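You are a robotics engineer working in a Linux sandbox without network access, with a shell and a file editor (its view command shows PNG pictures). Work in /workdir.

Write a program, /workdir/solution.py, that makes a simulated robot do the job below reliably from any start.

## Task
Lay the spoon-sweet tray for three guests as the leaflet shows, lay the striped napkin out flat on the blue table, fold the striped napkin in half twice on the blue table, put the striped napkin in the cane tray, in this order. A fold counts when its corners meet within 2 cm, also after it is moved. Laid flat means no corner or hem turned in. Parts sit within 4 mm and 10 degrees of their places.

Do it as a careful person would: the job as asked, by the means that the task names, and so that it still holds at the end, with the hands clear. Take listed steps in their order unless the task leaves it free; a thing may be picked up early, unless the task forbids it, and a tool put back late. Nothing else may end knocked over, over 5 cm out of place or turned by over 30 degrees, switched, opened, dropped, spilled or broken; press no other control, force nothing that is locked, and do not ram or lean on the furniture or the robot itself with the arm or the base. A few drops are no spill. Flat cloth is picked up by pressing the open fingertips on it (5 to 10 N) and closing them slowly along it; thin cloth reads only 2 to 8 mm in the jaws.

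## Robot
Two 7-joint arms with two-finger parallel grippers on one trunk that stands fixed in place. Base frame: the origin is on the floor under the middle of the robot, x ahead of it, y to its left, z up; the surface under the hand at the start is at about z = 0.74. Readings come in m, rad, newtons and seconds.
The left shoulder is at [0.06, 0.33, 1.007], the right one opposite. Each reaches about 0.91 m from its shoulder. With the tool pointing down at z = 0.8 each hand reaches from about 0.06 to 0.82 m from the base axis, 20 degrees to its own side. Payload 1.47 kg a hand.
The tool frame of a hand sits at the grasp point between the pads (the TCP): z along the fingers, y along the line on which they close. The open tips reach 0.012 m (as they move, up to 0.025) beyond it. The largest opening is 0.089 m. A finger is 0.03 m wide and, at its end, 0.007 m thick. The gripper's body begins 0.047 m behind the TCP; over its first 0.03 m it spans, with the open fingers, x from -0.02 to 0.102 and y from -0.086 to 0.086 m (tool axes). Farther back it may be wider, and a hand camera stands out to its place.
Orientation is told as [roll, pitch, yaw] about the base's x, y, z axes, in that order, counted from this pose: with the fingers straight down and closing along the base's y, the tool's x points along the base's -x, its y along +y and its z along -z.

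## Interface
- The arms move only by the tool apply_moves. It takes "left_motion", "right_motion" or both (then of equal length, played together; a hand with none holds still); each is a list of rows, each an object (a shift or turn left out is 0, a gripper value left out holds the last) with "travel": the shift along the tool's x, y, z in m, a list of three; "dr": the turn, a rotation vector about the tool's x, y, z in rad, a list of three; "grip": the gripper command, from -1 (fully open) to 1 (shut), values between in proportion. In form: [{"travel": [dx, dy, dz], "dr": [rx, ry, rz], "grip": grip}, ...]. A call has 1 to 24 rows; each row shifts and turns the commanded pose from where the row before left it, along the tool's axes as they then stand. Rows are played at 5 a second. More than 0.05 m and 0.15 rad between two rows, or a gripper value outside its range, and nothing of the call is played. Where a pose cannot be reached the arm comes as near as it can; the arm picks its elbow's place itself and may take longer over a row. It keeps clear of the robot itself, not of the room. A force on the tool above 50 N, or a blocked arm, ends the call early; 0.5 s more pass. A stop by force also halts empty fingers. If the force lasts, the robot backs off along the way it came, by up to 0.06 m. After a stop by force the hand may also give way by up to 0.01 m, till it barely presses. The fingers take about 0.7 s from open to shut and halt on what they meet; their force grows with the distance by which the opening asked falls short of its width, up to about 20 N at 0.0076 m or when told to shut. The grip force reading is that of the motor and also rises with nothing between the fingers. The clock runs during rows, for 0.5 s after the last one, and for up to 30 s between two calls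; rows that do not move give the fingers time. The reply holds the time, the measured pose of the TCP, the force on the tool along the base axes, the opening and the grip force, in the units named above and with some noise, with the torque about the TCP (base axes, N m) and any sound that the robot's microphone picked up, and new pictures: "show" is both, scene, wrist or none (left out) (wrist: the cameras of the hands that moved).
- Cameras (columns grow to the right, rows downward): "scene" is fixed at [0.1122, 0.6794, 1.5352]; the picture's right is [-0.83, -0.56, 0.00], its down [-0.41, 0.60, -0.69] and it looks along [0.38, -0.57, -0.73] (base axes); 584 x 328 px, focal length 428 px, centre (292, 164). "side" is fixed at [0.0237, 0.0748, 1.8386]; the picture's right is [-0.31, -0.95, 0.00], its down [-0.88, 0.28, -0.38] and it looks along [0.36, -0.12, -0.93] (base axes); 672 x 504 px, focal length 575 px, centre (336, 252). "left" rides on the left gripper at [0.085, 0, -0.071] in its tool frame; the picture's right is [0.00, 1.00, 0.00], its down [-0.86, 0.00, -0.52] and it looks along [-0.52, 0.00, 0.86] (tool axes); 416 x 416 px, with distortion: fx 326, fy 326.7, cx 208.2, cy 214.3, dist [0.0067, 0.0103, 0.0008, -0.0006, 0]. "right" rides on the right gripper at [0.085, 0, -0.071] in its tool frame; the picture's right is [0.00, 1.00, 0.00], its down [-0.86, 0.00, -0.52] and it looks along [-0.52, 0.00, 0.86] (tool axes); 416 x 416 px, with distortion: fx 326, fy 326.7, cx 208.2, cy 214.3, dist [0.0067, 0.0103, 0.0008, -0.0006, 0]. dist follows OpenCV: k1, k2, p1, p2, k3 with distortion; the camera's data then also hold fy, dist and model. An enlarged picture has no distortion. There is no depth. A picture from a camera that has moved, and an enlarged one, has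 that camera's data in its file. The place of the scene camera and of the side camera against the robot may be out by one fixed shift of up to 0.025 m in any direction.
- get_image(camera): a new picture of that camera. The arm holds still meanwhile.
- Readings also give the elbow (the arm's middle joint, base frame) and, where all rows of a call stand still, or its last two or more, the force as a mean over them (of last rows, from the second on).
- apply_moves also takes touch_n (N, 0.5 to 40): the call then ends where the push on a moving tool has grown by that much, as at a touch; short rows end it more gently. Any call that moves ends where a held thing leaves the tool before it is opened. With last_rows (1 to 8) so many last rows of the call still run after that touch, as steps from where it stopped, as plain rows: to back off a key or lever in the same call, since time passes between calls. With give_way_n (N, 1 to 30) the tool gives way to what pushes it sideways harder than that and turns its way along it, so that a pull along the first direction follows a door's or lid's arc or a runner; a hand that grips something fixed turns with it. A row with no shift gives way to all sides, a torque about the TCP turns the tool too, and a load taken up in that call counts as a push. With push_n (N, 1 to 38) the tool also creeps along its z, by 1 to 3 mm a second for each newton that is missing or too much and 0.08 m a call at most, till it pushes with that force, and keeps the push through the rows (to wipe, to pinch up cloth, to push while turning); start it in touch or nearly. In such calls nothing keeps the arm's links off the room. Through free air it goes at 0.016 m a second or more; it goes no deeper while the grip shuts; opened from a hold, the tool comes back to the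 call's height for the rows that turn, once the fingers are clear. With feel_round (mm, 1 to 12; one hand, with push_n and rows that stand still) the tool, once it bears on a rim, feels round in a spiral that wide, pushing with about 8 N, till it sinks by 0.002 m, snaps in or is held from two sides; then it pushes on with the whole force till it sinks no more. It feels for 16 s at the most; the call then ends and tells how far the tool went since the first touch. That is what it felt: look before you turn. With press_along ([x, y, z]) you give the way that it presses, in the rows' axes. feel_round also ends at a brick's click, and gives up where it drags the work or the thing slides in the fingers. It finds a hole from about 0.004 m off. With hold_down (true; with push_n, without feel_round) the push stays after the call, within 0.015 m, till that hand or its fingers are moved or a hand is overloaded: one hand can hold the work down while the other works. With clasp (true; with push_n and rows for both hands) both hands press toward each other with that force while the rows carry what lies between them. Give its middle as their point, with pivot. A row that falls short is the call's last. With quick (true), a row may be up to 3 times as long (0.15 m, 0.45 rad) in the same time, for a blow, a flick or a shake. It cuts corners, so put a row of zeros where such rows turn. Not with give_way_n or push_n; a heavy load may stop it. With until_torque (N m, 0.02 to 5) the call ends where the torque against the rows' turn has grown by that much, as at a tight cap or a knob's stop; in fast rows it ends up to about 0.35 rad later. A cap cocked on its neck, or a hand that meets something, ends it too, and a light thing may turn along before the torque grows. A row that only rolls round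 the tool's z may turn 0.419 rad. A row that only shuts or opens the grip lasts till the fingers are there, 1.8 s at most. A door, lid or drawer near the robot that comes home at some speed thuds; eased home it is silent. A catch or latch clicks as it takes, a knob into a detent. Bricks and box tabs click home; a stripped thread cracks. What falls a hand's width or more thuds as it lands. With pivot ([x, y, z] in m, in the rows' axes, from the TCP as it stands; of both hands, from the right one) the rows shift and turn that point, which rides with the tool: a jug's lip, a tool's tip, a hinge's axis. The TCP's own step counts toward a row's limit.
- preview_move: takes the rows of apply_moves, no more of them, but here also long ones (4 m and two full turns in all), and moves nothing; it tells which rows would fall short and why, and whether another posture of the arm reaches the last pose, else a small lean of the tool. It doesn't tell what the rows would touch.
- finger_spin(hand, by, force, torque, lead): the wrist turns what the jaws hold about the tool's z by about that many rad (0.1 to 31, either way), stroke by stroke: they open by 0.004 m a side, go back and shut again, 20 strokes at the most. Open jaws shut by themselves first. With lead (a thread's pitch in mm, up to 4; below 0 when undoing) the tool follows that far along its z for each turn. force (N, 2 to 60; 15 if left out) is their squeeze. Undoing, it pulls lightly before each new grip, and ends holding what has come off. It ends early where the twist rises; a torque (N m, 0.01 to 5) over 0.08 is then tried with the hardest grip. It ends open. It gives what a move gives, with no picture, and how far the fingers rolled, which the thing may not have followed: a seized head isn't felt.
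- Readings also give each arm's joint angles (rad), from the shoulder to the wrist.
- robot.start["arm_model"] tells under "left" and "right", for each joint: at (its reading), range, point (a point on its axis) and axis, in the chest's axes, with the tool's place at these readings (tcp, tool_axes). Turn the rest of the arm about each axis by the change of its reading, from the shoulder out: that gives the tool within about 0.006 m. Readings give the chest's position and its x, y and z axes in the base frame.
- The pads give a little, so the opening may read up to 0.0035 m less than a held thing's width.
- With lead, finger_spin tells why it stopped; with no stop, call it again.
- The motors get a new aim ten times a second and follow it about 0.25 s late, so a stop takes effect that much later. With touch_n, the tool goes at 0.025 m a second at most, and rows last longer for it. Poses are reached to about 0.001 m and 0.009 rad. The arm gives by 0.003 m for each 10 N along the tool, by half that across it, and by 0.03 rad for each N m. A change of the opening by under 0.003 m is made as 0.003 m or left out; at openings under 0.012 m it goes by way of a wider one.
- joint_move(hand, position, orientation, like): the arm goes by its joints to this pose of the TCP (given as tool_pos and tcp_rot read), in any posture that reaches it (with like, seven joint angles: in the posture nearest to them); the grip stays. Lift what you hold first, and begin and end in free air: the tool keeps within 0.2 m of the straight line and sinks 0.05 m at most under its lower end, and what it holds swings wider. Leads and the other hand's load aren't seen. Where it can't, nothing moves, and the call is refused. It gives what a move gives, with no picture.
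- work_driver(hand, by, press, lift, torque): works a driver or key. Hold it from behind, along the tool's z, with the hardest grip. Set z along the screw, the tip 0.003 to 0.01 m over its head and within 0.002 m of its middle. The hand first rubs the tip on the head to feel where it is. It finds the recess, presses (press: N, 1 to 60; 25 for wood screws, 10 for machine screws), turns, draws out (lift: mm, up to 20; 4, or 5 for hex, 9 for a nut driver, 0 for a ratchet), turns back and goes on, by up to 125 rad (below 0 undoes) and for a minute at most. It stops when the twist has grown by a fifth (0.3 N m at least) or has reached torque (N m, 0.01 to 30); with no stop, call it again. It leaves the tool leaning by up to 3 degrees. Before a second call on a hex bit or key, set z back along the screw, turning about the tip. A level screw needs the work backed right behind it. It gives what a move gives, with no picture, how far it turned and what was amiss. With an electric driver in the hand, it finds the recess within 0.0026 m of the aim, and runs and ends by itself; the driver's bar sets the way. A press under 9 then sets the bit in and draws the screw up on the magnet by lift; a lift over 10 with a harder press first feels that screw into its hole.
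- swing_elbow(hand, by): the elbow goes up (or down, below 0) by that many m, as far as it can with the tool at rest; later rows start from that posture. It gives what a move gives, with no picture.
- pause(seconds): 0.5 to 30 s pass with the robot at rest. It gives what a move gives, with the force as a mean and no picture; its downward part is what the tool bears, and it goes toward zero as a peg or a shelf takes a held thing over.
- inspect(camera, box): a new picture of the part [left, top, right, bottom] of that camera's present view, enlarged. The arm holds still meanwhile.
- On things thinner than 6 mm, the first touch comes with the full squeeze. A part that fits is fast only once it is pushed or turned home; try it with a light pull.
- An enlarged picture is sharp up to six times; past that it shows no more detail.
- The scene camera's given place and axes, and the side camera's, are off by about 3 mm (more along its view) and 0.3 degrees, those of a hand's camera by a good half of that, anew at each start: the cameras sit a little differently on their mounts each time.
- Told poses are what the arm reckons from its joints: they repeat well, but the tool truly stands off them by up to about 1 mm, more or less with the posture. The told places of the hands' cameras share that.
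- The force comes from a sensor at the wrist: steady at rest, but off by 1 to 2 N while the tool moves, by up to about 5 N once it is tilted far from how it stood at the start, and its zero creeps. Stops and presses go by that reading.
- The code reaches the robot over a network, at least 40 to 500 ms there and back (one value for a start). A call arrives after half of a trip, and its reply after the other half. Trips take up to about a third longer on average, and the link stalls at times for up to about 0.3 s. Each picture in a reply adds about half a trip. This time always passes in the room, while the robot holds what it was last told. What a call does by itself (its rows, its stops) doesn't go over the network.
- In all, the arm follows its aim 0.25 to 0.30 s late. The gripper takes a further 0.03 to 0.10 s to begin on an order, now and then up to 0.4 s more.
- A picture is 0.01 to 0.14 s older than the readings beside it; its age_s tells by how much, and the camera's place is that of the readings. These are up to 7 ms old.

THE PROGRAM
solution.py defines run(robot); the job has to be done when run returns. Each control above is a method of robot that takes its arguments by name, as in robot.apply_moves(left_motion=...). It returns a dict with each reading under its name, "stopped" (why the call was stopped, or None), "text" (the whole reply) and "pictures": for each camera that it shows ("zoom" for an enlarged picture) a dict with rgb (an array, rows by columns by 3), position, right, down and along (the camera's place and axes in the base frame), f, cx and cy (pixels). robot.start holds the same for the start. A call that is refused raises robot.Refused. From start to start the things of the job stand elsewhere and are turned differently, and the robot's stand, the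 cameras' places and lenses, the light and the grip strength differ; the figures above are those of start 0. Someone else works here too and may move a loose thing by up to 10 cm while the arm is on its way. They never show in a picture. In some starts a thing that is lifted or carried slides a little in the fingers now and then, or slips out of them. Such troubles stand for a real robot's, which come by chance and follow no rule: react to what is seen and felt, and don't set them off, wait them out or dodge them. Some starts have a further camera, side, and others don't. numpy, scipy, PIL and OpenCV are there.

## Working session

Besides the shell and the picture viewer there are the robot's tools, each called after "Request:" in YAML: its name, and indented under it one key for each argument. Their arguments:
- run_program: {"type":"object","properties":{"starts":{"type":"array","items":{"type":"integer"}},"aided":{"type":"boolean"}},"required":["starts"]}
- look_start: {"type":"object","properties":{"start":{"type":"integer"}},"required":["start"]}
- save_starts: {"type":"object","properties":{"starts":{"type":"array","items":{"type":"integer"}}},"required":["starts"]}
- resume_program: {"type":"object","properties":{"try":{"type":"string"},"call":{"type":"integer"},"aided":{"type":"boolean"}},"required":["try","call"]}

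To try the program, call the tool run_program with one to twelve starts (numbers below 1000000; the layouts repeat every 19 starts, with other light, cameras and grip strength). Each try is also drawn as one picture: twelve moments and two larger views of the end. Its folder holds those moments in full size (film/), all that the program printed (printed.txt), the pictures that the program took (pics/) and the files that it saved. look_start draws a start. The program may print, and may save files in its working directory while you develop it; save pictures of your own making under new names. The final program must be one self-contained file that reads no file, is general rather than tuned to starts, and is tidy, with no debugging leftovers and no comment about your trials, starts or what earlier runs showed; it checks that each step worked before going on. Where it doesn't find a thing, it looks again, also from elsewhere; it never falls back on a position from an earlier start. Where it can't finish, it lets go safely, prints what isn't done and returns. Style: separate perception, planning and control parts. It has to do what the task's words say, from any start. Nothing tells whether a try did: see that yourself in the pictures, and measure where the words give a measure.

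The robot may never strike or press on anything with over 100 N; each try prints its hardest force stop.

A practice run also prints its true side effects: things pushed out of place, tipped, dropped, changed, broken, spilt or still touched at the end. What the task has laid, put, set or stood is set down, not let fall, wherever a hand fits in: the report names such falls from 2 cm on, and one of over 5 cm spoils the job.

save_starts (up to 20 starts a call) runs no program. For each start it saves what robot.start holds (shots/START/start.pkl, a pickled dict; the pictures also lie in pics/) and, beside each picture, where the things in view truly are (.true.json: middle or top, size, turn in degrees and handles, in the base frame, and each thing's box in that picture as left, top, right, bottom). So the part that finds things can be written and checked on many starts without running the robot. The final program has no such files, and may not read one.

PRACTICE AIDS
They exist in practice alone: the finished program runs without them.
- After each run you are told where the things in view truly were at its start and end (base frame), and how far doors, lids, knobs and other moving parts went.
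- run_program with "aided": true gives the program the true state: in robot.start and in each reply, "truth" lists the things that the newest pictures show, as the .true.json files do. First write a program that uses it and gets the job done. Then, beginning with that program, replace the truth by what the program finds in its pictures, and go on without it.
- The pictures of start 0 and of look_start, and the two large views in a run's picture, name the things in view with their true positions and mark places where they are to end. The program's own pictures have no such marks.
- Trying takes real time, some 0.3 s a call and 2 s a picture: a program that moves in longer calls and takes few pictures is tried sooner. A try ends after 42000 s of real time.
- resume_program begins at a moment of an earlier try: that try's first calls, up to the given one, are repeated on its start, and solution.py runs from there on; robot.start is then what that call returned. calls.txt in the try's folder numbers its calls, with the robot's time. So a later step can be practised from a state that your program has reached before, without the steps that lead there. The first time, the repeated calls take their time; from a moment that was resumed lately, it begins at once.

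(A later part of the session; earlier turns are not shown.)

View /workdir/v/a.png

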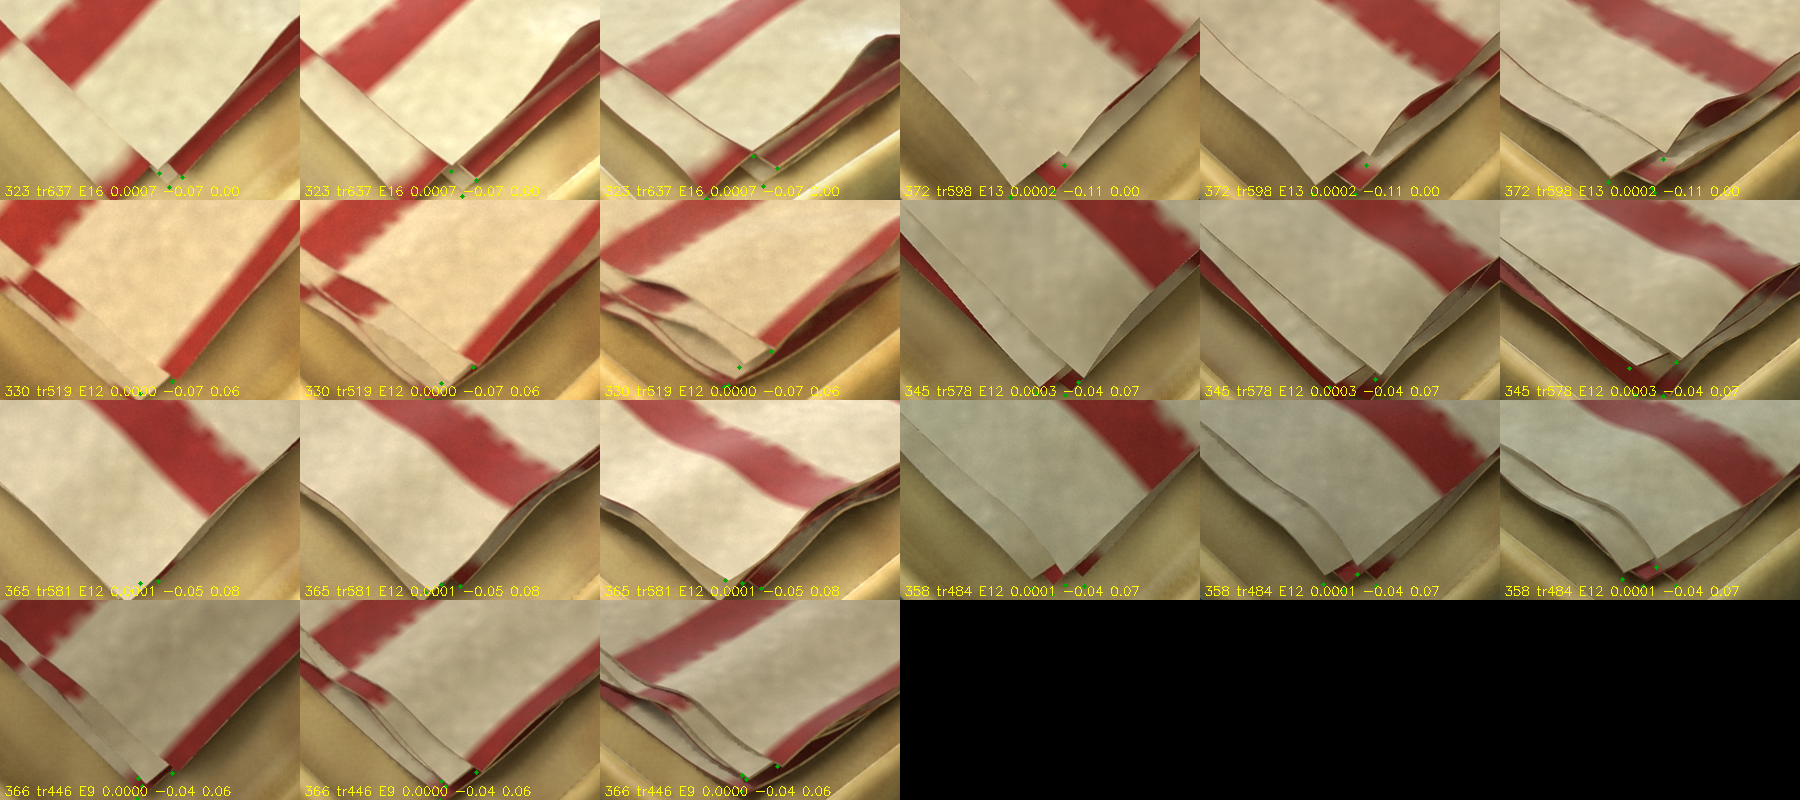

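```bash
cd /workdir/runs; for k in TUG FOLD FLIP TURN STOW; do echo "$k: $(grep -h "^$k" 07[2-9]*/log.txt | wc -l) total; lowest: $(grep "^$k" 07[2-9]*/log.txt | awk '{split($1,a,"/"); print $NF, a[1]}' | sort -g | head -12 | tr '\n' ';')"; done; grep -h "^PINCH" 07[2-9]*/log.txt | awk '$3 ~ /^r/ {print $4}' | sort -g | head -20 | tr '\n' ' '; echo; grep -h -A12 "SETBACK again" 079*/log.txt | grep -c .; grep -h "^PINCH r.*0.044" 079*/log.txt | awk '{print $2}' | tr '\n' ' '
```

```text
TUG: 164 total; lowest: -0.0249 074_start336;-0.0113 074_start351;-0.0069 079_start323;-0.0051 079_start371;-0.0051 079_start371;-0.0008 076_start358;0.0066 076_start358;0.0083 074_start353;0.0084 076_start371;0.0085 074_start353;0.0086 079_start323;0.0087 076_start372;
FOLD: 77 total; lowest: 0.003 074_start347;0.0033 076_start371;0.0036 076_start371;0.0037 079_start366;0.0037 079_start371;0.0038 074_start347;0.0039 074_start338;0.0041 074_start333;0.0041 076_start330;0.0042 072_start328;0.0043 076_start357;0.0044 076_start357;
FLIP: 19 total; lowest: 0.006 074_start329;0.006 076_start343;0.0066 079_start331;0.0072 076_start323;0.0091 076_start331;0.01 079_start331;0.0134 079_start372;0.0167 076_start345;0.0191 076_start370;0.0196 074_start320;0.0197 079_start370;0.0199 079_start370;
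TURN: 223 total; lowest: -0.0009 074_start356;0.013 072_start321;0.013 072_start328;0.013 072_start334;0.013 074_start336;0.013 074_start340;0.013 074_start347;0.013 076_start370;0.013 076_start371;0.013 079_start366;0.013 079_start372;0.013 079_start372;
STOW: 46 total; lowest: 0.0 076_start331;0.0 076_start335;0.0 076_start343;0.0 076_start357;0.0 076_start358;0.0 076_start371;0.0 079_start323;0.0 079_start330;0.0 079_start345;0.0 079_start358;0.0 079_start365;0.0 079_start366;
-0.0016 -0.0014 -0.0014 -0.0012 -0.0011 -0.001 -0.0009 -0.0007 -0.0006 -0.0001 0.0001 0.0003 0.0007 0.0007 0.001 0.0011 0.0012 0.0013 0.0014 0.0015 
167
r2.0 r3.2 r1.9 r2.4 r2.4 r1.9 r2.5 r2.2 r2.2 r2.0 r1.9 r1.9 r2.1 r1.6 r3.2 r2.0 r2.0 
```

```bash
cd /workdir/dev; cat judge.py; head -c 1200 j078.py; python3 s.py '076*' | grep -o "again> [.0-9]* t [.0-9]*" | awk '{print $4}' | tr '\n' ' '; cat ed.py; tail -22 mock.py | cut -c1-260
```

```text
import numpy as np
def judge(n,tray,G,D,F,J,C):
    c,s=np.cos(np.radians(tray[2])),np.sin(np.radians(tray[2])); R=np.array([[c,-s],[s,c]]); loc=lambda P:(np.array(P)[:,:2]-tray[:2])@R
    seats={'g':[(x,35.9) for x in (25,-40,-105)],'d':[(x,-34.1) for x in (25,-40,-105)],'f':[(99.1+x,-35.7) for x in(-24,0,24)],'j':[(100,35.9)]}
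    out=[]
    for k,P in zip('gdfj',(G,D,F,[J])):
        o=[min((p-np.array(q) for q in seats[k]),key=np.linalg.norm) for p in loc(P)]
        out.append(k+' '+' '.join('%.1f'%np.linalg.norm(e) if k!='f' else '(%.1f,%.1f)'%tuple(e) for e in o))
    C=np.array(C,float); d=C[:,None]-C
    print(n,'E3 %.1f E2 %.1f'%(np.linalg.norm(d,axis=-1).max(),np.linalg.norm(d[...,:2],axis=-1).max()),'|',' | '.join(out),'| yaw',[int((f[2]-tray[2]+90)%180-90) for f in F])
from judge import *
judge(359,(507,156,-95),[(546,192),(540,127),(551,258)],[(478,199),(482,264),(473,134)],[(464,61,85),(462,36,-95),(467,85,-95)],(535,53),[[308,-500,748],[315,-503,747],[312,-502,746],[316,-506,753]])
judge(360,(610,44,-83),[(641,87),(635,153),(649,23)],[(564,144),(579,15),(571,80)],[(585,-35,97),(590,-82,96),(588,-59,-83)],(657,-51),[[554,-609,752],[562,-612,746],[558,-613,750],[554,-609,751]])
judge(361,(536,117,-98),[(586,215),(577,152),(569,87)],[(517,227),(509,162),(499,97)],[(493,48,82),(486,0,-98),(489,24,-98)],(559,14),[[452,-550,747],[453,-547,748],[454,-548,753],[454,-552,746]])
judge(362,(639,168,-98),[(673,139),(679,202),(691,268)],[(602,149),(621,278),(613,213)],[(592,76,82),(588,51,-98),(595,99,-98)],(662,65),[[541,-447,749],[546,-440,745],[527,-448,751],[543,-450,749]])
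judge(363,(552,145,-79),[(579,192),(569,254),(592,128)],[(500,240),(524,112),(513,177)],[(533,65,101),(541,19,-79),(537,42,-79)],(607,52),[[465,-514,747],[460,-513,747],[459,-515,752],[470,-516,746]])
judge(364,(547,307,179),[(652,269),(522,271),(587,270)],[(587,341),(653,339),(522,342)],[(424,347,179),(472,346,-1),(448,346,-1)],(446,272),[[538,-497,753],[546,-495,748],[543,-498,749.35 .37 .42 .34 .49 .68 .48 .36 .48 .23 def sub(f,a,b,n=1):
    f='/workdir/dev/'+f; s=open(f).read(); assert s.count(a)>=1,(f,a); open(f,'w').write(s.replace(a,b) if n==0 else s.replace(a,b,n))
def cut(f,a,b,new):
    f='/workdir/dev/'+f; s=open(f).read(); i=s.index(a); j=s.index(b,i) if b else len(s); open(f,'w').write(s[:i]+new+s[j:])
P1,P2,P2B,P3,P3B,P4,P5,P6,P9=['/workdir/dev/'+f for f in 'p1_geometry.py p2_perception.py p2b_napkin.py p3_planning.py p3b_napkin.py p4_control.py p5_tray.py p6_napkin.py p9_run.py'.split()]
def rep(f,a,b):
    s=open(f).read(); assert s.count(a)==1,(f,a,s.count(a)); open(f,'w').write(s.replace(a,b))
def between(f,a,b,new):
    s=open(f).read(); i=s.index(a); j=s.index(b,i) if b else len(s); open(f,'w').write(s[:i]+new+s[j:])
    B=Bench(Mock(v)); B.scene=S; F=NapkinFolder(B,lambda:None); F.basket_home=S.basket.xy+0.1; F.basket_aside=S.basket.xy.copy(); F.site=site; F.pivot=pv; F.spine=0.0; c=Cloth([v],Grid.around(t['centre'][:2],0.28,0.001),S); F.view=lambda:c
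    return F,c
def attempt(f,*a):
    try: return f(*a)
    except (Setback,Trouble) as e: print(f.__name__,type(e).__name__,e)
if __name__=='__main__':
    d='/workdir/runs/031_start160'
    F,c=setup(d,486); F.flatten(c)
    F,c=setup(d,347); F.flatten(c); F.flatten(c)
    for i in range(3): F.flatten(c)
    F.turn(c,3.0,F.site.xy)
    F,c=setup('/workdir/runs/045_start247',652); F.flatten(c); F.flatten(c)
    F,c=setup(d,401); F.fold(c); print(F.spines)
    F,c=setup(d,416); F.spines=[0.0]; F.give_up_folds(c); F.last_share=1; F.flatten(c)
    F,c=setup(d,416); F.spines=[1.57]; attempt(F.fold_across,c)
    F.spines=[1.57]; F.push_out=lambda cloth,h: replace(h(cloth),xy=scooping_place(F.scene.table)-0.026*heading(SCOOP_YAW),inward=SCOOP_YAW); attempt(F.fold_across,c); print(F.spines,min(m for h,p,m in F.arms.robot.calls))
    F.find_basket=lambda: F.bench.look('right'); F.arms.robot.held=0.004; F.scene.refresh=lambda *a,**k: True
    c2=setup(d,431)[1]; F.view=lambda:c2; attempt(F.stow,c2)
    F.spines=[0,1.57]; F.arms.robot.held=0.0; attempt(F.stow,c2)
    F.arms.robot.held=0.004; g=F.fetch.__globals__; _s=g['stripes_in']; g['stripes_in']=lambda v,s: Thing(NAPKIN,s.basket.xy); attempt(F.fetch); g['stripes_in']=_s
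    attempt(F.slide_basket,F.scene.basket.xy+0.05)
    F.bench.calibrated=set(HANDS); F.plan_room(); attempt(F.make_room); print('ok')
```

```bash
cd /workdir/dev && wc -l p*.py && cat t118.py && cat p6_napkin.py
```

```text
   168 p1_geometry.py
   533 p2_perception.py
   208 p2b_napkin.py
   183 p3_planning.py
   543 p3b_napkin.py
   239 p4_control.py
   378 p5_tray.py
   389 p6_napkin.py
    15 p9_run.py
     7 pk.py
  2663 total
from t113 import *
def line_strength(grey):
    offsets, responses = np.mgrid[-12:13, -12:13].T, []
    for angle in np.arange(16) * np.pi / 16:
        along, across = (offsets @ turn2(angle) / (4.0, 1.2)).T
        bell = np.exp(-(along ** 2 + across ** 2) / 2)
        kernel = bell / bell.sum() * (across ** 2 - np.average(across ** 2, weights=bell))
        responses.append(np.abs(cv2.filter2D(grey, -1, kernel)))
    return np.max(responses, 0)
def gap(v,xy,inward,t=0.018,show=False,fan=0.3):
    p=lifted(xy,0.004); cell=dist(p,v.eye)/v.picture['f']; u0,v0=v.project(p)
    r=line_strength(v.colour@(1.55,-0.55,0)); rows,cols=np.indices(r.shape); P=np.stack([cols-u0,v0-rows],-1)*cell
    seed=(np.abs(P[...,0])<0.012)&(np.abs(P[...,1]+0.033)<0.005)
    def part(m):
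        l,n=ndimage.label(cv2.morphologyEx(m.astype(np.uint8),cv2.MORPH_OPEN,cv2.getStructuringElement(cv2.MORPH_ELLIPSE,(m.sz,m.sz)))) if 0 else ndimage.label(m)
        return l==np.bincount(l[seed&m],minlength=2)[1:].argmax()+1
    cloth=part(ndimage.binary_closing(ndimage.binary_opening(is_cloth(ndimage.gaussian_filter(v.colour,(1,1,0)))),iterations=3))
    face=part(ndimage.distance_transform_edt(cloth&(r<t))>0.001/cell)
    F,O=P[face],P[cloth]; tip=F[F[:,1]>F[:,1].max()-0.0007].mean(0)+(0,0.0022)
    tips=O[(O@heading(np.pi/2+np.linspace(-fan,fan,5))).argmax(0)]; A=np.vstack([tips,tip]); e=np.linalg.norm(A[:,None]-A,axis=-1).max()
    if not show: return e
    im=v.picture['rgb'].copy(); im[r>t]=im[r>t]*.6; im[face&~ndimage.binary_erosion(face)]=(0,0,255)
    for q in A: cv2.circle(im,(int(u0+q[0]/cell),int(v0-q[1]/cell)),4,(255,255,0),1)
    return e,im
if __name__=='__main__':
    S=[s for s in states() if s.tag!='tray']; S.sort(key=lambda s:-s.E); T=[]
    for s in S:
        v=s.view('0.0,0.9'); e,im=gap(v,s.xy,s.inward,show=True)
        for q in v.project(s.C)+.5: cv2.circle(im,tuple(q.astype(int).tolist()),2,(0,220,0),-1)
        im=np.ascontiguousarray(im[140:340,58:358][::-1,::-1]); cv2.putText(im,s.name+' est %.1f'%(1000*e),(4,195),0,.45,(255,255,0),1); T.append(im)
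        print(s.name,*['%5.1f'%(1000*gap(v,s.xy,s.inward,t)) for t in (.01,.012,.015,.018,.022,.027,.035)])
    montage(T,6)


ROUNDS = 52


class NapkinFolder:
    """Spreads the napkin, folds it twice and lays it in the cane tray."""

    def __init__(self, bench, check_tray):
        self.bench, self.arms, self.scene, self.check_tray = bench, bench.arms, bench.scene, check_tray
        self.site = self.pivot = self.basket_home = self.basket_aside = self.doubted = None
        self.shunned, self.wiped, self.spines = [], [], []
        self.last_share, self.may_turn, self.flipped = None, True, False
        self.stalls = self.nearly_flat = self.vain_wipes = 0

    def tidy_away(self):
        self.plan_room()
        try:
            self.fold_and_stow()
        finally:
            persist("the cane tray is not back in its place", self.slide_basket, self.basket_home)

    def fold_and_stow(self):
        """Goes on from each shape that looks right, and back to spreading from any other."""
        for _ in range(ROUNDS):
            self.make_room()
            cloth, folds = self.view(), len(self.spines)
            try:
                if not cloth.lies_folded(folds, 0.002 * (folds == 0 and self.nearly_flat > 12)) or folds == 2 and not self.is_neat(cloth):
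                    (self.give_up_folds if folds else self.flatten)(cloth)
                elif folds < 2:
                    (self.fold_across if folds else self.fold)(cloth)
                else:
                    return self.stow(cloth)
            except Setback as setback:
                note('SETBACK', setback)
                continue
        raise Trouble("the napkin is not " + ("laid flat and folded", "folded twice", "in the cane tray")[len(self.spines)])

    def is_neat(self, cloth):
        """Takes a close look at the napkin folded twice."""
        corner = corner_handle(cloth, self.spines)
        return cloth.lies_smooth(self.bench.look("right", cloth.view.square_round(cloth.box().corners())), corner.xy, corner.inward)

    def give_up_folds(self, cloth):
        """Slides a napkin that is folded amiss back from the table's edge, to be spread again by its open corners."""
        self.shunned = [corner for spine in self.spines for corner in cloth.corners_toward(spine)]
        self.spines, self.stalls, self.may_turn = [], 0, True
        stops = [xy for xy in lane(self.scene.table)[::-1] if xy[1] > cloth.centre[1] + 0.03]
        if stops:
            self.slide(cloth, [(xy, 0.0) for xy in (*stops, folding_place(self.site))])

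    def others(self):
        return [solid for solid in self.scene.solids() if solid is not self.scene.basket]

    def plan_room(self):
        """Chooses where the napkin is to lie, and where the cane tray is to stand for the time being."""
        bench, scene = self.bench, self.scene
        bench.take_turn("right")
        bench.calibrate("right", scene.basket)
        self.site, self.basket_home = plan_site(scene.table, self.others()), scene.basket.xy.copy()
        note('SITE', self.site.xy, self.site.yaw)
        self.pivot = plan_pivot(self.site, self.others())
        self.basket_aside = scene.basket.xy + plan_shift(scene.basket, self.site, self.pivot, scene.table, self.others())

    def make_room(self):
        if dist(self.scene.basket.xy, self.basket_aside) > 0.016:
            persist("the cane tray is in the napkin's way", self.slide_basket, self.basket_aside)

    def find_basket(self):
        bench, scene = self.bench, self.scene
        bench.take_turn("right")
        bench.travel("right", overview_pose("right", scene.basket.xy, 0.33), MAX_OPENING)
        view = bench.look("right")
        if not scene.refresh(view, scene.basket):
            bench.survey()
            raise Setback("the cane tray is not where it was")
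        return view

    def slide_basket(self, goal):
        arms, bench = self.arms, self.bench
        for _ in range(3):
            stripes, basket = stripes_in(self.find_basket(), self.scene), self.scene.basket
            shift = goal - basket.xy
            if np.linalg.norm(shift) < 0.012:
                return
            grasp = rim_grasp(basket, shift, self.others(), stripes)
            bench.travel("right", grasp.at_height(0.08), 0.022)
            arms.go("right", grasp.at_height(0.055))
            if arms.go("right", grasp, touch_n=5) == "done":
                arms.set_opening(["right"], 0.0, rows=4)
                note('RIM', arms.opening("right"), shift)
                if arms.opening("right") > 0.003:
                    arms.go("right", arms.pose("right").moved(shift), speed=0.1)
                    basket.xy = basket.xy + arms.pose("right").xy - grasp.xy
                arms.set_opening(["right"], 0.016)
            arms.go("right", arms.pose("right").at_height(0.09))
        raise Setback("it does not follow the hand")

    def view(self):
        """Looks down on the napkin, from other places again until all of it is in the picture."""
        bench, scene = self.bench, self.scene
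        for turn in (0.0, 0.0, 0.7, -0.7, 0.0):
            bench.take_turn("right")
            bench.travel("right", overview_pose("right", scene.napkin, 0.46, turn), MAX_OPENING)
            self.arms.unwind("right")
            cloth = Cloth([bench.look("right")], Grid.around(scene.napkin, 0.3, 0.001), scene)
            if cloth.found:
                scene.napkin = cloth.centre
            else:
                bench.survey()
            if cloth.whole:
                note('CLOTH', cloth, self.arms.robot.n)
                return cloth
        raise Trouble("the napkin is not to be seen in full")

    def touch_down(self, hand):
        """Lowers the fingertips until they touch close over the table."""
        for _ in range(3):
            self.arms.go(hand, self.arms.pose(hand).at_height(0.015), speed=0.02, touch_n=2)
            if self.arms.pose(hand).height < TIP_LENGTH + 0.007:
                return
        if self.arms.pose(hand).height > TIP_LENGTH + 0.013 and self.arms.opening(hand) > 0.03:
            self.rise([hand for hand in HANDS if self.arms.pose(hand).height < 0.1])
            self.bench.survey()
            raise Setback("the fingers met something")

    def work_jaws(self, shifts, opening, push, rows):
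        """Opens or shuts jaws that press on the table, while the hands shift over it."""
        arms = self.arms
        for hand in shifts:
            self.touch_down(hand)
        ramps = {hand: np.linspace(grip_command(arms.opening(hand)), grip_command(opening), rows + 1)[1:] for hand in shifts}
        steps = {hand: [*(shift @ arms.pose(hand).R[:2, :2] / rows).tolist(), 0.0] for hand, shift in shifts.items()}
        arms.play({hand: [STILL] * int(push / 5 + 1) + [{"grip": float(grip), "travel": steps[hand]} for grip in ramp]
                   for hand, ramp in ramps.items()}, push_n=push)

    def come_over(self, cloth, poses, opening):
        """Brings the hands close over poses on the cloth, if it still lies as it was seen."""
        hands = sorted(poses, reverse=True)
        for hand in hands:
            self.bench.travel(hand, poses[hand].at_height(0.13 if reach_margin(hand, poses[hand]) > 0.02 else 0.075), opening)
        if cloth and not cloth.same_as(self.doubted) and not cloth.agrees_with(self.bench.look(hands[0]), self.scene):
            self.doubted = cloth
            raise Setback("it was moved")
        self.doubted = None
        self.arms.follow({hand: [poses[hand].at_height(0.042)] for hand in hands}, speed=0.12)

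    def pinch_up(self, cloth, carry):
        """Pinches the cloth where a carry begins."""
        arms, hands, style = self.arms, list(carry.pinches), next(iter(carry.pinches.values())).style
        self.come_over(cloth, {hand: carry.start_pose(hand) for hand in hands}, style.opening)
        self.work_jaws({hand: pinch.shift for hand, pinch in carry.pinches.items()}, 0.0, style.push, round(style.opening / 0.005))
        if arms.readings["stopped"]:
            arms.set_opening(hands, 0.0, rows=3, push_n=style.push)
        note('PINCH', *['%s%.1f' % (hand[0], 1000 * arms.opening(hand)) for hand in hands], carry.margin, style)
        if min(arms.opening(hand) for hand in hands) < 0.0006:
            self.undo_pinches(carry)
            raise Setback("the jaws missed it")

    def undo_pinches(self, carry, wider=0.0):
        """Opens the jaws on the table, so that the cloth between the fingers lies flat again."""
        opening = next(iter(carry.pinches.values())).style.opening
        shifts = {hand: pinch.shift_to_open(hand, self.arms.pose(hand), wider) for hand, pinch in carry.pinches.items()}
        self.work_jaws(shifts, opening + wider, 3, 7)
        self.rise(shifts)

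    def rise(self, hands):
        self.arms.follow({hand: [self.arms.pose(hand).moved(up=0.07)] for hand in hands}, speed=0.15)

    def trace(self, carry, lines, speed=0.15):
        self.arms.follow_through(carry.poses(lines), speed)

    def stretch(self, carry):
        """Draws the hands apart until the hem between them is taut, and gives the span at which it just is not."""
        arms = self.arms
        arms.follow(carry.poses(carry.down[:1]), speed=0.012, touch_n=2)
        tips = [arms.pose(hand).p + TIP_LENGTH * arms.pose(hand).R[:, 2] for hand in HANDS]
        taut = (arms.force("right") - arms.force("left")) @ unit(tips[0] - tips[1]) / 2
        note('SPAN', carry.up[-1].span, dist(*tips), taut)
        return dist(*tips) - 0.003 - 0.001 * np.clip(taut, 0, 10)

    def flatten(self, cloth):
        """Wipes over a flaw in a napkin that is nearly flat, for as long as that helps. A flaw that outlasts
        wiping and spreading is tucked under, so the napkin is turned over. Any other napkin is spread."""
        flaw, solids = cloth.flaw(), self.scene.solids()
        if cloth.share > 0.94 and cloth.has_size(0, slack=0.012) and DEEPEST_FLAWS[0] <= flaw.depth < 0.04:
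            self.nearly_flat += 1
            wipe = plan_wipe(flaw, solids)
            if wipe.margin > 0 and all(dist(flaw.xy, old.xy) > 0.04 or flaw.depth < old.depth - 0.0025 for old in self.wiped):
                return self.wipe(cloth, flaw, wipe)
            self.vain_wipes += 1
            flip = self.vain_wipes > (flaw.depth < 0.011) and plan_flip(cloth, flaw, self.site, solids)
            if flip and flip.margin > -0.002:
                return self.flip(cloth, flip)
        self.spread(cloth)

    def flip(self, cloth, carry):
        """Lays the napkin with its free hem upside down, for the next spreading to take it by that hem."""
        note('FLIP', carry.down[-1], carry.margin)
        self.pinch_up(cloth, carry)
        self.trace(carry, carry.up + carry.down)
        self.undo_pinches(carry)
        self.scene.napkin, self.shunned, self.wiped = self.site.xy, [carry.down[2].end(hand) for hand in HANDS], []
        self.last_share, self.vain_wipes, self.may_turn, self.flipped = 0.4, 0, False, True

    def wipe(self, cloth, flaw, wipe):
        arms, hand = self.arms, wipe.hand
        note('WIPE', hand, flaw, wipe.margin)
        self.bench.take_turn(hand)
        self.come_over(cloth, {hand: wipe.poses[0]}, WIPE_OPENINGS[0])
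        self.touch_down(hand)
        rows = [dict(row_between(a, b), grip=grip_command(opening))
                for a, b, opening in zip(wipe.poses, wipe.poses[1:], WIPE_OPENINGS[1:])]
        arms.play({hand: [STILL] * 4 + rows}, push_n=5)
        self.rise([hand])
        self.wiped.append(flaw)

    def slide(self, cloth, stops):
        """Presses on the napkin and takes it through stops, each a place and the turn up to there."""
        stroke = plan_sliding([(cloth.centre, 0.0), *stops], self.scene.table, self.scene.solids())
        arms, hand = self.arms, stroke.hand
        note('TURN', hand, stops[-1][1], stroke.margin)
        if stroke.margin < -0.005:
            return
        self.bench.take_turn(hand)
        self.come_over(cloth, {hand: stroke.poses[0]}, PRESS_OPENING)
        arms.raise_elbow(hand)
        self.touch_down(hand)
        arms.play({hand: [STILL] * 3}, push_n=4)
        first = arms.pose(hand)
        arms.go(hand, *(pose.at_height(first.height) for pose in stroke.poses[1:]), speed=0.08, push_n=4)
        goal, turn = arms.pose(hand).xy, arms.pose(hand).yaw - first.yaw
        self.rise([hand])
        self.shunned = [goal + turn2(turn) @ (spot - cloth.centre) for spot in self.shunned]
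        self.scene.napkin, self.spines = goal, [spine + turn for spine in self.spines]

    def turn(self, cloth, angle, goal):
        self.slide(cloth, [*turning_at(self.pivot, angle), (goal, angle)])

    def spread(self, cloth):
        """Lays the napkin out by two of its tips, or else by one. Where that brings no gain, the pinch is varied."""
        first = self.last_share is None
        self.shunned, self.wiped = self.shunned + [flaw.xy for flaw in self.wiped[-1:]], []
        self.stalls = 0 if first or cloth.share > min(self.last_share + 0.06, 0.85) else self.stalls + 1
        self.last_share = cloth.share
        style, carry = OTHER_STYLES[(self.stalls - 1) % len(OTHER_STYLES)] if self.stalls else PLAIN, None
        stuck, self.flipped = self.flipped or self.stalls > 0 or cloth.share > 0.85 and not cloth.has_size(0), False
        setting = stuck, style, self.site, self.scene.table, self.scene.solids()
        if not first and self.stalls % 4 != 3 and cloth.share > 0.32:
            carry, turn = choose_spreading(cloth, self.shunned, *setting)
            askew, off_site = abs(turn) > 0.3, dist(cloth.centre, self.site.xy) > 0.012
            turning = askew and self.may_turn and cloth.share < 0.94 or (askew or off_site) and not carry and cloth.share > 0.7
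            self.may_turn = not turning
            if turning:
                self.turn(cloth, turn, self.site.xy)
                cloth = self.view()
                carry, _ = choose_spreading(cloth, self.shunned, *setting)
        if carry:
            self.pinch_up(cloth, carry)
            self.shunned = [carry.down[-1].end(hand) for hand in HANDS]
            self.trace(carry, carry.up, 0.18)
            span = self.stretch(carry)
            self.trace(carry, [replace(line, span=span) for line in carry.down])
        else:
            tip = choose_tug(cloth, self.shunned, first)
            carry = plan_tug(cloth, tip, style, 0.3 if self.stalls > 1 or self.shunned else 0.0, self.site, self.scene.solids())
            note('TUG', tip, carry.down[0], carry.margin)
            self.pinch_up(cloth, carry)
            self.shunned = []
            self.trace(carry, carry.up + carry.down, 0.15)
        self.undo_pinches(carry, WIDER_TO_SPREAD)
        self.scene.napkin = self.site.xy

    def fold(self, cloth):
        carry = plan_fold(cloth, self.site, self.scene.table, self.scene.solids())
        if carry.margin < -0.008:
            return self.turn(cloth, wrap(self.site.yaw - cloth.box().yaw, np.pi / 2), self.site.xy)
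        self.check_tray()
        note('FOLD', carry.up[0], carry.down[-1], carry.margin)
        self.pinch_up(cloth, carry)
        self.trace(carry, carry.up + carry.down, 0.12)
        self.let_go_of_spine()
        self.spines, self.scene.napkin = [carry.down[-1].yaw], carry.down[-1].moved(-0.05, 0).middle
        self.shunned, self.wiped, self.last_share, self.vain_wipes = [], [], 1.0, 0

    def let_go_of_spine(self):
        arms = self.arms
        arms.set_opening(HANDS, 0.012 + max(map(arms.opening, HANDS)), rows=3)
        arms.follow({hand: [pose.at(pose.p - 0.035 * pose.R[:, 2]), pose.at(pose.p - 0.05 * pose.R[:, 2] + 0.06 * UP)]
                     for hand, pose in zip(HANDS, map(arms.pose, HANDS))}, speed=0.1)
        arms.set_opening(HANDS, 0.04)

    def fold_across(self, cloth):
        """A pinch on the table is not sure of both layers. So the jaws take one end by its faces, and lay it on the other."""
        length = dist(*cloth.corners_toward(self.spines[0] + np.pi))
        handle = self.take(cloth, lambda cloth: end_handle(cloth, self.spines[0], length))
        self.arms.follow_through({"right": plan_turnover(handle, length)}, 0.08)
        self.let_go_of_corner()
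        self.spines = [handle.inward - np.pi / 2, handle.inward + np.pi]
        self.scene.napkin = handle.xy + turn2(handle.inward) @ (0.75 * length, -0.04)

    def stow(self, cloth):
        def handle_of(cloth):
            return corner_handle(cloth, self.spines)

        scene = self.scene
        if plan_stowing(scene.basket, self.others()).margin < 0.02:
            self.push_out(cloth, handle_of)
            persist("the cane tray is out of reach", self.slide_basket, toward_home(scene.basket, self.basket_home, scene.napkin))
            cloth = self.view()
        self.arms.follow_through({"right": plan_hoisting(self.take(cloth, handle_of))}, 0.1)
        self.lay_in_basket()
        if not lies_stowed(self.find_basket(), scene):
            self.fetch()
            raise Setback("it does not lie folded in the cane tray")

    def push_out(self, cloth, handle_of):
        """Slides the folded napkin until a handle of it juts out over the table's edge, and gives that as it then lies."""
        table, ahead, edge = self.scene.table, heading(SCOOP_YAW), scooping_place(self.scene.table)
        for _ in range(5):
            if not cloth.fits_box(len(self.spines)):
                break
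            handle = handle_of(cloth)
            turn, seen = wrap(SCOOP_YAW - handle.inward), edge - (edge_error(cloth.view, table, edge), 0.0)
            overhang = (seen[0] - handle.xy[0]) / ahead[0]
            note('OVERHANG', overhang, seen, handle.xy, turn)
            if abs(overhang - handle.overhang) < 0.0045 and abs(turn) < 0.1 and dist(handle.xy + overhang * ahead, seen) < 0.012:
                return replace(handle, overhang=overhang)
            stops = [(xy, 0.0) for xy in lane(table) if xy[1] < cloth.centre[1]] or turning_at(cloth.centre, turn * (abs(turn) > 0.5))
            self.slide(cloth, [*stops, (seen - handle.overhang * ahead + turn2(turn) @ (cloth.centre - handle.xy), turn)])
            cloth = self.view()
        raise Setback("it does not lie ready at the table's edge")

    def take(self, cloth, handle_of):
        """Takes all layers of a handle by their faces, and gives the handle as it lay."""
        arms = self.arms
        for _ in range(3):
            handle = self.push_out(cloth, handle_of)
            poses = plan_scoop(handle)
            self.bench.travel("right", poses[0], SCOOP_OPENING)
            if arms.go("right", *poses[1:3], speed=0.08) == "done" and arms.go("right", *poses[3:], speed=0.03) == "done":
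                self.work_upper_finger(0.0, 9)
                note('SCOOP %.1f' % (1000 * arms.opening("right")))
                if arms.opening("right") > 0.0015:
                    return handle
                self.let_go_of_corner()
            else:
                arms.go("right", poses[1].at_height(arms.pose("right").height), poses[0], speed=0.08)
            cloth = self.view()
        self.give_up_folds(cloth)
        raise Setback("the jaws missed it")

    def work_upper_finger(self, opening, rows):
        """Opens or shuts the right hand's leaning jaws with the lower fingertip staying where it is."""
        arms = self.arms
        openings, lower = np.linspace(arms.opening("right"), opening, rows + 1), -np.sign(arms.pose("right").R[2, 1])
        tips = np.array([(0.0, lower * width / 2, tip_length(width)) for width in openings])
        arms.play({"right": [{"travel": (before - after).tolist(), "grip": grip_command(width)}
                             for before, after, width in zip(tips, tips[1:], openings[1:])] + [STILL] * 2})

    def let_go_of_corner(self):
        self.work_upper_finger(0.018, 3)
        pose = self.arms.pose("right")
        self.arms.go("right", *(pose.moved(-back * unit(pose.lean), up) for back, up in ((0.022, 0.012), (0.05, 0.03), (0.06, 0.08))), speed=0.06)

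    def lay_in_basket(self):
        arms, scene = self.arms, self.scene
        yaw = bearing(scene.basket.xy - SHOULDER["right"][:2]) + 1.3
        arms.go("right", viewing_pose(lifted(scene.basket.xy, 0), 0.38, yaw, CAMERA_PITCH), speed=0.12)
        pose = arms.pose("right")
        hanging = Thing(Kind("napkin", (0.1, 0.025), 0.0, HANGING_DIAGONAL + 0.03), pose.xy, pose.yaw, pose.height - HANGING_DIAGONAL - 0.03)
        scene.refresh(self.bench.look("right"), scene.basket, [hanging], least_shift=0.004)
        stroke = plan_stowing(scene.basket, self.others())
        note('STOW', stroke.poses[-1], stroke.margin)
        arms.follow_through({"right": [stroke.poses[0].at_height(max(stroke.poses[0].height, pose.height)), *stroke.poses]}, 0.1)
        self.let_go_of_corner()

    def fetch(self):
        """Takes the napkin back to its site, if it lies on the cane tray."""
        self.spines = []
        self.make_room()
        stripes = stripes_in(self.find_basket(), self.scene)
        if stripes:
            carry = plan_fetching(stripes, self.scene.basket, self.site, self.others())
            persist("the napkin is not folded", self.pinch_up, None, carry)
            self.trace(carry, carry.up + carry.down)
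            self.undo_pinches(carry)
            self.scene.napkin = self.site.xy
```

```bash
cd /workdir/dev && cat p2b_napkin.py
```

```text
NAPKIN_SIDE = 0.27
NAPKIN = Kind("napkin", (NAPKIN_SIDE / 2, NAPKIN_SIDE / 2), 0.0, 0.002, period=np.pi / 2)
SHORTEST_SIDES = np.array([(0.264, 0.264), (0.122, 0.255), (0.12, 0.12)])
LONGEST_SIDES = np.array([(0.29, 0.29), (0.15, 0.292), (0.149, 0.15)])
DEEPEST_FLAWS = (0.0068, 0.0092, 0.016)
STRIPE_FROM_HEM = {True: 0.0445, False: 0.032}
STRIPE_PITCH, STRIPE_WIDTH = 0.0485, 0.013
REDNESS = np.array([1.0, -1.0, 0.0])


def is_cloth(colour):
    return colour @ WARMTH > 0.3


def crooked_share(xy, red, yaw):
    """The share of these points whose colour does not go with straight stripes that run about along or across a way."""
    ways = heading(yaw + np.add.outer((0, np.pi / 2), np.arange(-0.12, 0.121, 0.01)).ravel())
    waves = np.exp(2j * np.pi * xy[red] @ ways / STRIPE_PITCH).sum(0)
    best = np.abs(waves).argmax()
    beside = np.abs(wrap(xy @ ways[:, best] - np.angle(waves[best]) * STRIPE_PITCH / (2 * np.pi), STRIPE_PITCH)) - STRIPE_WIDTH / 2
    return (np.where(red, beside, -beside) > 0.003).sum() / max(len(xy), 1)


@dataclass
class Tip:
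    """A place where the napkin's outline juts out: the way it points, the angle that the outline turns by,
    and how much it looks like one of the napkin's own corners."""
    xy: np.ndarray
    outward: np.ndarray
    turn: float
    likeness: float


@dataclass
class Flaw:
    """A place on the napkin's proper outline, and how far inside of it the cloth ends."""
    xy: np.ndarray
    outward: np.ndarray
    depth: float


class Cloth:
    """The napkin as views from above show it: the patch of warm colour on the table that has the most red in it."""

    def __init__(self, views, grid, scene):
        self.grid, self.view = grid, views[0]
        in_picture = colour_field(views, grid, 0.001, lambda colour: 1) > 0
        views = [view.without(scene.solids()) for view in views]
        warm, gap = colour_field(views, grid, 0.001, is_cloth) > 0.5, scene.table.gap(grid.xy)
        warm = warm & (gap < -0.013) | ndimage.binary_opening(warm & (gap < -0.002), iterations=7)
        self.red = colour_field(views, grid, 0.001, lambda colour: np.clip((colour @ REDNESS - 0.5) / 0.4, 0, 1))
        labels, count = ndimage.label(ndimage.binary_opening(warm, iterations=2))
        reds = ndimage.sum_labels(self.red, labels, np.arange(1, count + 2))
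        self.mask = ndimage.binary_fill_holes(labels == reds.argmax() + 1)
        self.share = self.mask.sum() * (grid.cell / NAPKIN_SIDE) ** 2
        self.found = self.share > 0.08
        self.whole = self.found and in_picture[ndimage.binary_dilation(self.mask, iterations=3)].all()
        self.inside = (ndimage.distance_transform_edt(self.mask) - ndimage.distance_transform_edt(~self.mask)) * grid.cell
        if self.found:
            self.centre = grid.xy[self.mask].mean(0)
            self.outline = grid.xy[self.mask & ~ndimage.binary_erosion(self.mask)]

    def box(self):
        return box_round(self.outline)

    def corners(self):
        """The outline's four outermost points, counterclockwise."""
        ways = heading(self.box().yaw + (np.arange(4) + 0.5) * np.pi / 2)
        return self.outline[(self.outline @ ways).argmax(0)]

    def corners_toward(self, way):
        """The two corners of the side that faces a way."""
        return sorted(self.corners(), key=lambda corner: corner @ heading(way))[2:]

    def tips(self):
        """The places that stay outermost over a wide range of directions, counterclockwise."""
        ways = heading(np.arange(120) * np.pi / 60)
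        outermost, tips = self.outline[(self.outline @ ways).argmax(0)], []
        close = np.linalg.norm(outermost[:, None] - outermost, axis=-1) < 0.008
        while close.sum(1).max() >= 8:
            group = close[close.sum(1).argmax()].copy()
            outward = unit(ways[:, group].sum(1))
            xy = self.outline[(self.outline @ outward).argmax()]
            tips.append(Tip(xy, outward, group.sum() * np.pi / 60, self.corner_likeness(xy)))
            close[group] = close[:, group] = False
        return sorted(tips, key=lambda tip: bearing(tip.outward))

    def corner_likeness(self, xy):
        """How well two hems at a right angle, with the first stripe at its proper distance, fit at a point."""
        spots = xy + patch((-0.002, 0, 0.002), (-0.002, 0, 0.002))
        angles, short, best = np.arange(0, 2 * np.pi, 0.06), np.linspace(0.003, 0.024, 6), 0.0
        cloth, red = self.mask.astype(np.float32), self.red
        for red_hem, mirror in itertools.product((True, False), (1, -1)):
            stripe = STRIPE_FROM_HEM[red_hem]
            long = np.linspace(0.003, stripe + 0.005, 10)
            tests = [(1 - cloth, patch(short - 0.004, (-0.003, -0.007))), (1 - cloth, patch((-0.003, -0.007), long - 0.004)),
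                     (cloth, patch(short, 0.002)), (cloth, patch(0.002, long)),
                     (cloth - red, patch(short[:4], np.linspace(0.008, stripe - 0.01, 4))),
                     (red, patch(short[:4], (stripe - 0.003, stripe + 0.003))),
                     (0.3 + 0.7 * red if red_hem else 1 - red, patch(short, 0.0015))]
            axes = np.stack([heading(angles).T, mirror * heading(angles + np.pi / 2).T], 1)
            shares = [self.grid.read(layer, spots[:, None, None] + points @ axes).mean(-1) for layer, points in tests]
            best = max(best, np.prod(shares, 0).max())
        return best

    def frame(self):
        """The points where straight lines along the four sides meet."""
        corners, lines = self.corners(), []
        for a, b in zip(corners, np.roll(corners, -1, 0)):
            along, across = ((self.outline - a) @ turn2(bearing(b - a))).T
            on_side = (np.abs(along - dist(a, b) / 2) < 0.43 * dist(a, b) + 0.002) & (np.abs(across) < 0.05)
            along, across = np.append(along[on_side], (0, 1e-3 + dist(a, b))), np.append(across[on_side], (0, 0))
            slope, offset = 0.0, np.median(across)
            for _ in range(6):
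                slope, offset = np.polyfit(along, across, 1, w=1 / np.hypot(1, (across - slope * along - offset) / 0.002))
            normal = turn2(bearing(b - a)) @ (-slope, 1)
            lines.append((*normal, normal @ a + offset))
        pairs = [np.array([lines[k - 1], lines[k]]) for k in range(4)]
        return np.array([np.linalg.lstsq(pair[:, :2], pair[:, 2], rcond=None)[0] for pair in pairs])

    def bluntness(self, way):
        """How wide the outline is at its very end in a way."""
        left, middle, right = ((self.outline @ heading(way + aside)).max() for aside in (0.5, 0.0, -0.5))
        return (left + right - 2 * np.cos(0.5) * middle) / np.sin(0.5)

    def flaw(self):
        """The place where the napkin falls shortest of its frame, or where a corner is blunt."""
        frame = self.frame()
        spots = np.vstack(np.linspace(frame, np.roll(frame, 1, 0), 40))
        depths = -self.grid.read(self.inside, spots)
        depths[:4] = np.maximum(depths[:4], [0.55 * self.bluntness(self.diagonal(bearing(xy - self.centre))) for xy in frame])
        worst = spots[depths.argmax()]
        ranges = np.linalg.norm(self.outline - worst, axis=1)
        near = self.outline[ranges < 1.15 * ranges.min() + 1e-4].mean(0)
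        return Flaw(worst, unit(unit(worst - near) + unit(worst - self.centre)), depths.max())

    def diagonal(self, about):
        """The way of the diagonal that runs nearest to a given way."""
        return about + wrap(self.box().yaw + np.pi / 4 - about, np.pi / 2)

    def has_size(self, folds, slack=0.0):
        """Whether the sides are as long as those of the napkin folded so many times."""
        framed, outer = (np.sort(np.linalg.norm(four - np.roll(four, 1, 0), axis=1)) for four in (self.frame(), self.corners()))
        return ((framed > SHORTEST_SIDES[folds].repeat(2) - slack).all()
                and (np.maximum(framed, outer) < LONGEST_SIDES[folds].repeat(2) + slack).all())

    def fits_box(self, folds):
        """Whether the rectangle round the napkin is about that of the one folded so many times, even if a corner droops."""
        sides = 2 * np.sort(self.box().kind.half)
        return (0.9 * SHORTEST_SIDES[folds] < sides).all() and (sides < LONGEST_SIDES[folds] + 0.006 * folds).all()

    def lies_folded(self, folds, slack=0.0):
        """Whether the outline is that of the napkin folded so many times, with no corner or hem turned in."""
        return self.has_size(folds, slack) and self.flaw().depth < DEEPEST_FLAWS[folds] + slack

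    def lies_smooth(self, close_view, corner, inward):
        """Whether the top layers of the napkin folded twice lie flat out to its open corner:
        a layer that is turned back or rucked breaks the stripes, and a curled corner has another shade."""
        colour, seen = close_view.sample(lifted(self.grid.xy, 0.004))
        redness, from_sides = colour @ REDNESS, (self.grid.xy - corner) @ turn2(inward - np.pi / 4)
        face = seen & (self.inside > 0.009) & (from_sides.min(-1) > 0.012)
        crooked = crooked_share(self.grid.xy[face], redness[face] > 0.8, inward - np.pi / 4)
        plain = seen & (self.inside > 0.003) & ~ndimage.binary_dilation(redness > 0.62)
        shade = ndimage.gaussian_filter((colour[..., 0] - np.median(colour[plain, 0])) * plain, 0.0025 / self.grid.cell)
        shade = shade[np.abs(np.linalg.norm(from_sides, axis=-1) - 0.025) < 0.015]
        note('SMOOTH crooked %.4f shade %.2f %.2f' % (crooked, shade.min(), shade.max()))
        return crooked < 0.003 and np.abs(shade).max() < 0.145

    def same_as(self, other):
        return other is not None and np.abs(other.grid.read(other.inside, self.outline)).mean() < 0.004

    def agrees_with(self, view, scene):
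        """Whether a closer view still shows the napkin's edge where it was."""
        colour, seen = view.without(scene.solids()).sample(lifted(self.grid.xy, 0.001))
        band = seen & (np.abs(np.abs(self.inside) - 0.012) < 0.005) & (scene.table.gap(self.grid.xy) < -0.005)
        return band.sum() < 300 or (is_cloth(colour) == self.mask)[band].mean() > (0.85 if self.share > 0.9 else 0.72)


def edge_error(view, table, near):
    """How much farther out than it is thought to be a view shows the table's edge round a point of it."""
    grid = Grid.around(near, 0.16, 0.001)
    top = ndimage.binary_opening(colour_field([view], grid, 0.0, is_table) > 0.5, iterations=2)
    gap = table.gap(grid.xy)
    outermost = np.where(top & (gap < 0.015), gap, -1.0).max(0)
    found = outermost[(outermost > -0.012) & (table.gap(grid.xy[-1]) < -0.02)]
    return float(np.median(found)) if len(found) > 30 else 0.0


def stripes_in(view, scene):
    """The smallest rectangle round the napkin's stripes near the cane tray, or None if none lie in that tray."""
    grid = Grid.around(scene.basket.xy, 0.16, 0.001)
    view = view.without([solid for solid in scene.solids() if solid is not scene.basket])
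    red = grid.xy[ndimage.binary_opening(colour_field([view], grid, 0.01, lambda colour: colour @ REDNESS > 1.0) > 0.5, iterations=2)]
    if (scene.basket.gap(red) < -0.01).sum() > 200:
        return box_round(red)


def lies_stowed(view, scene):
    """Whether straight stripes, as long as those of the napkin folded twice, lie within the cane tray."""
    stripes = stripes_in(view, scene)
    if stripes is None or min(stripes.kind.half) < 0.028 or abs(max(stripes.kind.half) - NAPKIN_SIDE / 4) > 0.011:
        return False
    face = stripes.outward(patch(*(np.arange(-half, half, 0.001) for half in np.minimum(stripes.kind.half, 0.05))))
    crooked = crooked_share(face, view.sample(lifted(face[None], 0.01))[0][0] @ REDNESS > 0.8, stripes.yaw)
    note('STOWED', stripes.kind.half, scene.basket.inward(stripes.xy), crooked)
    return scene.basket.gap(stripes.corners()).max() < 0.0 and crooked < 0.05
```

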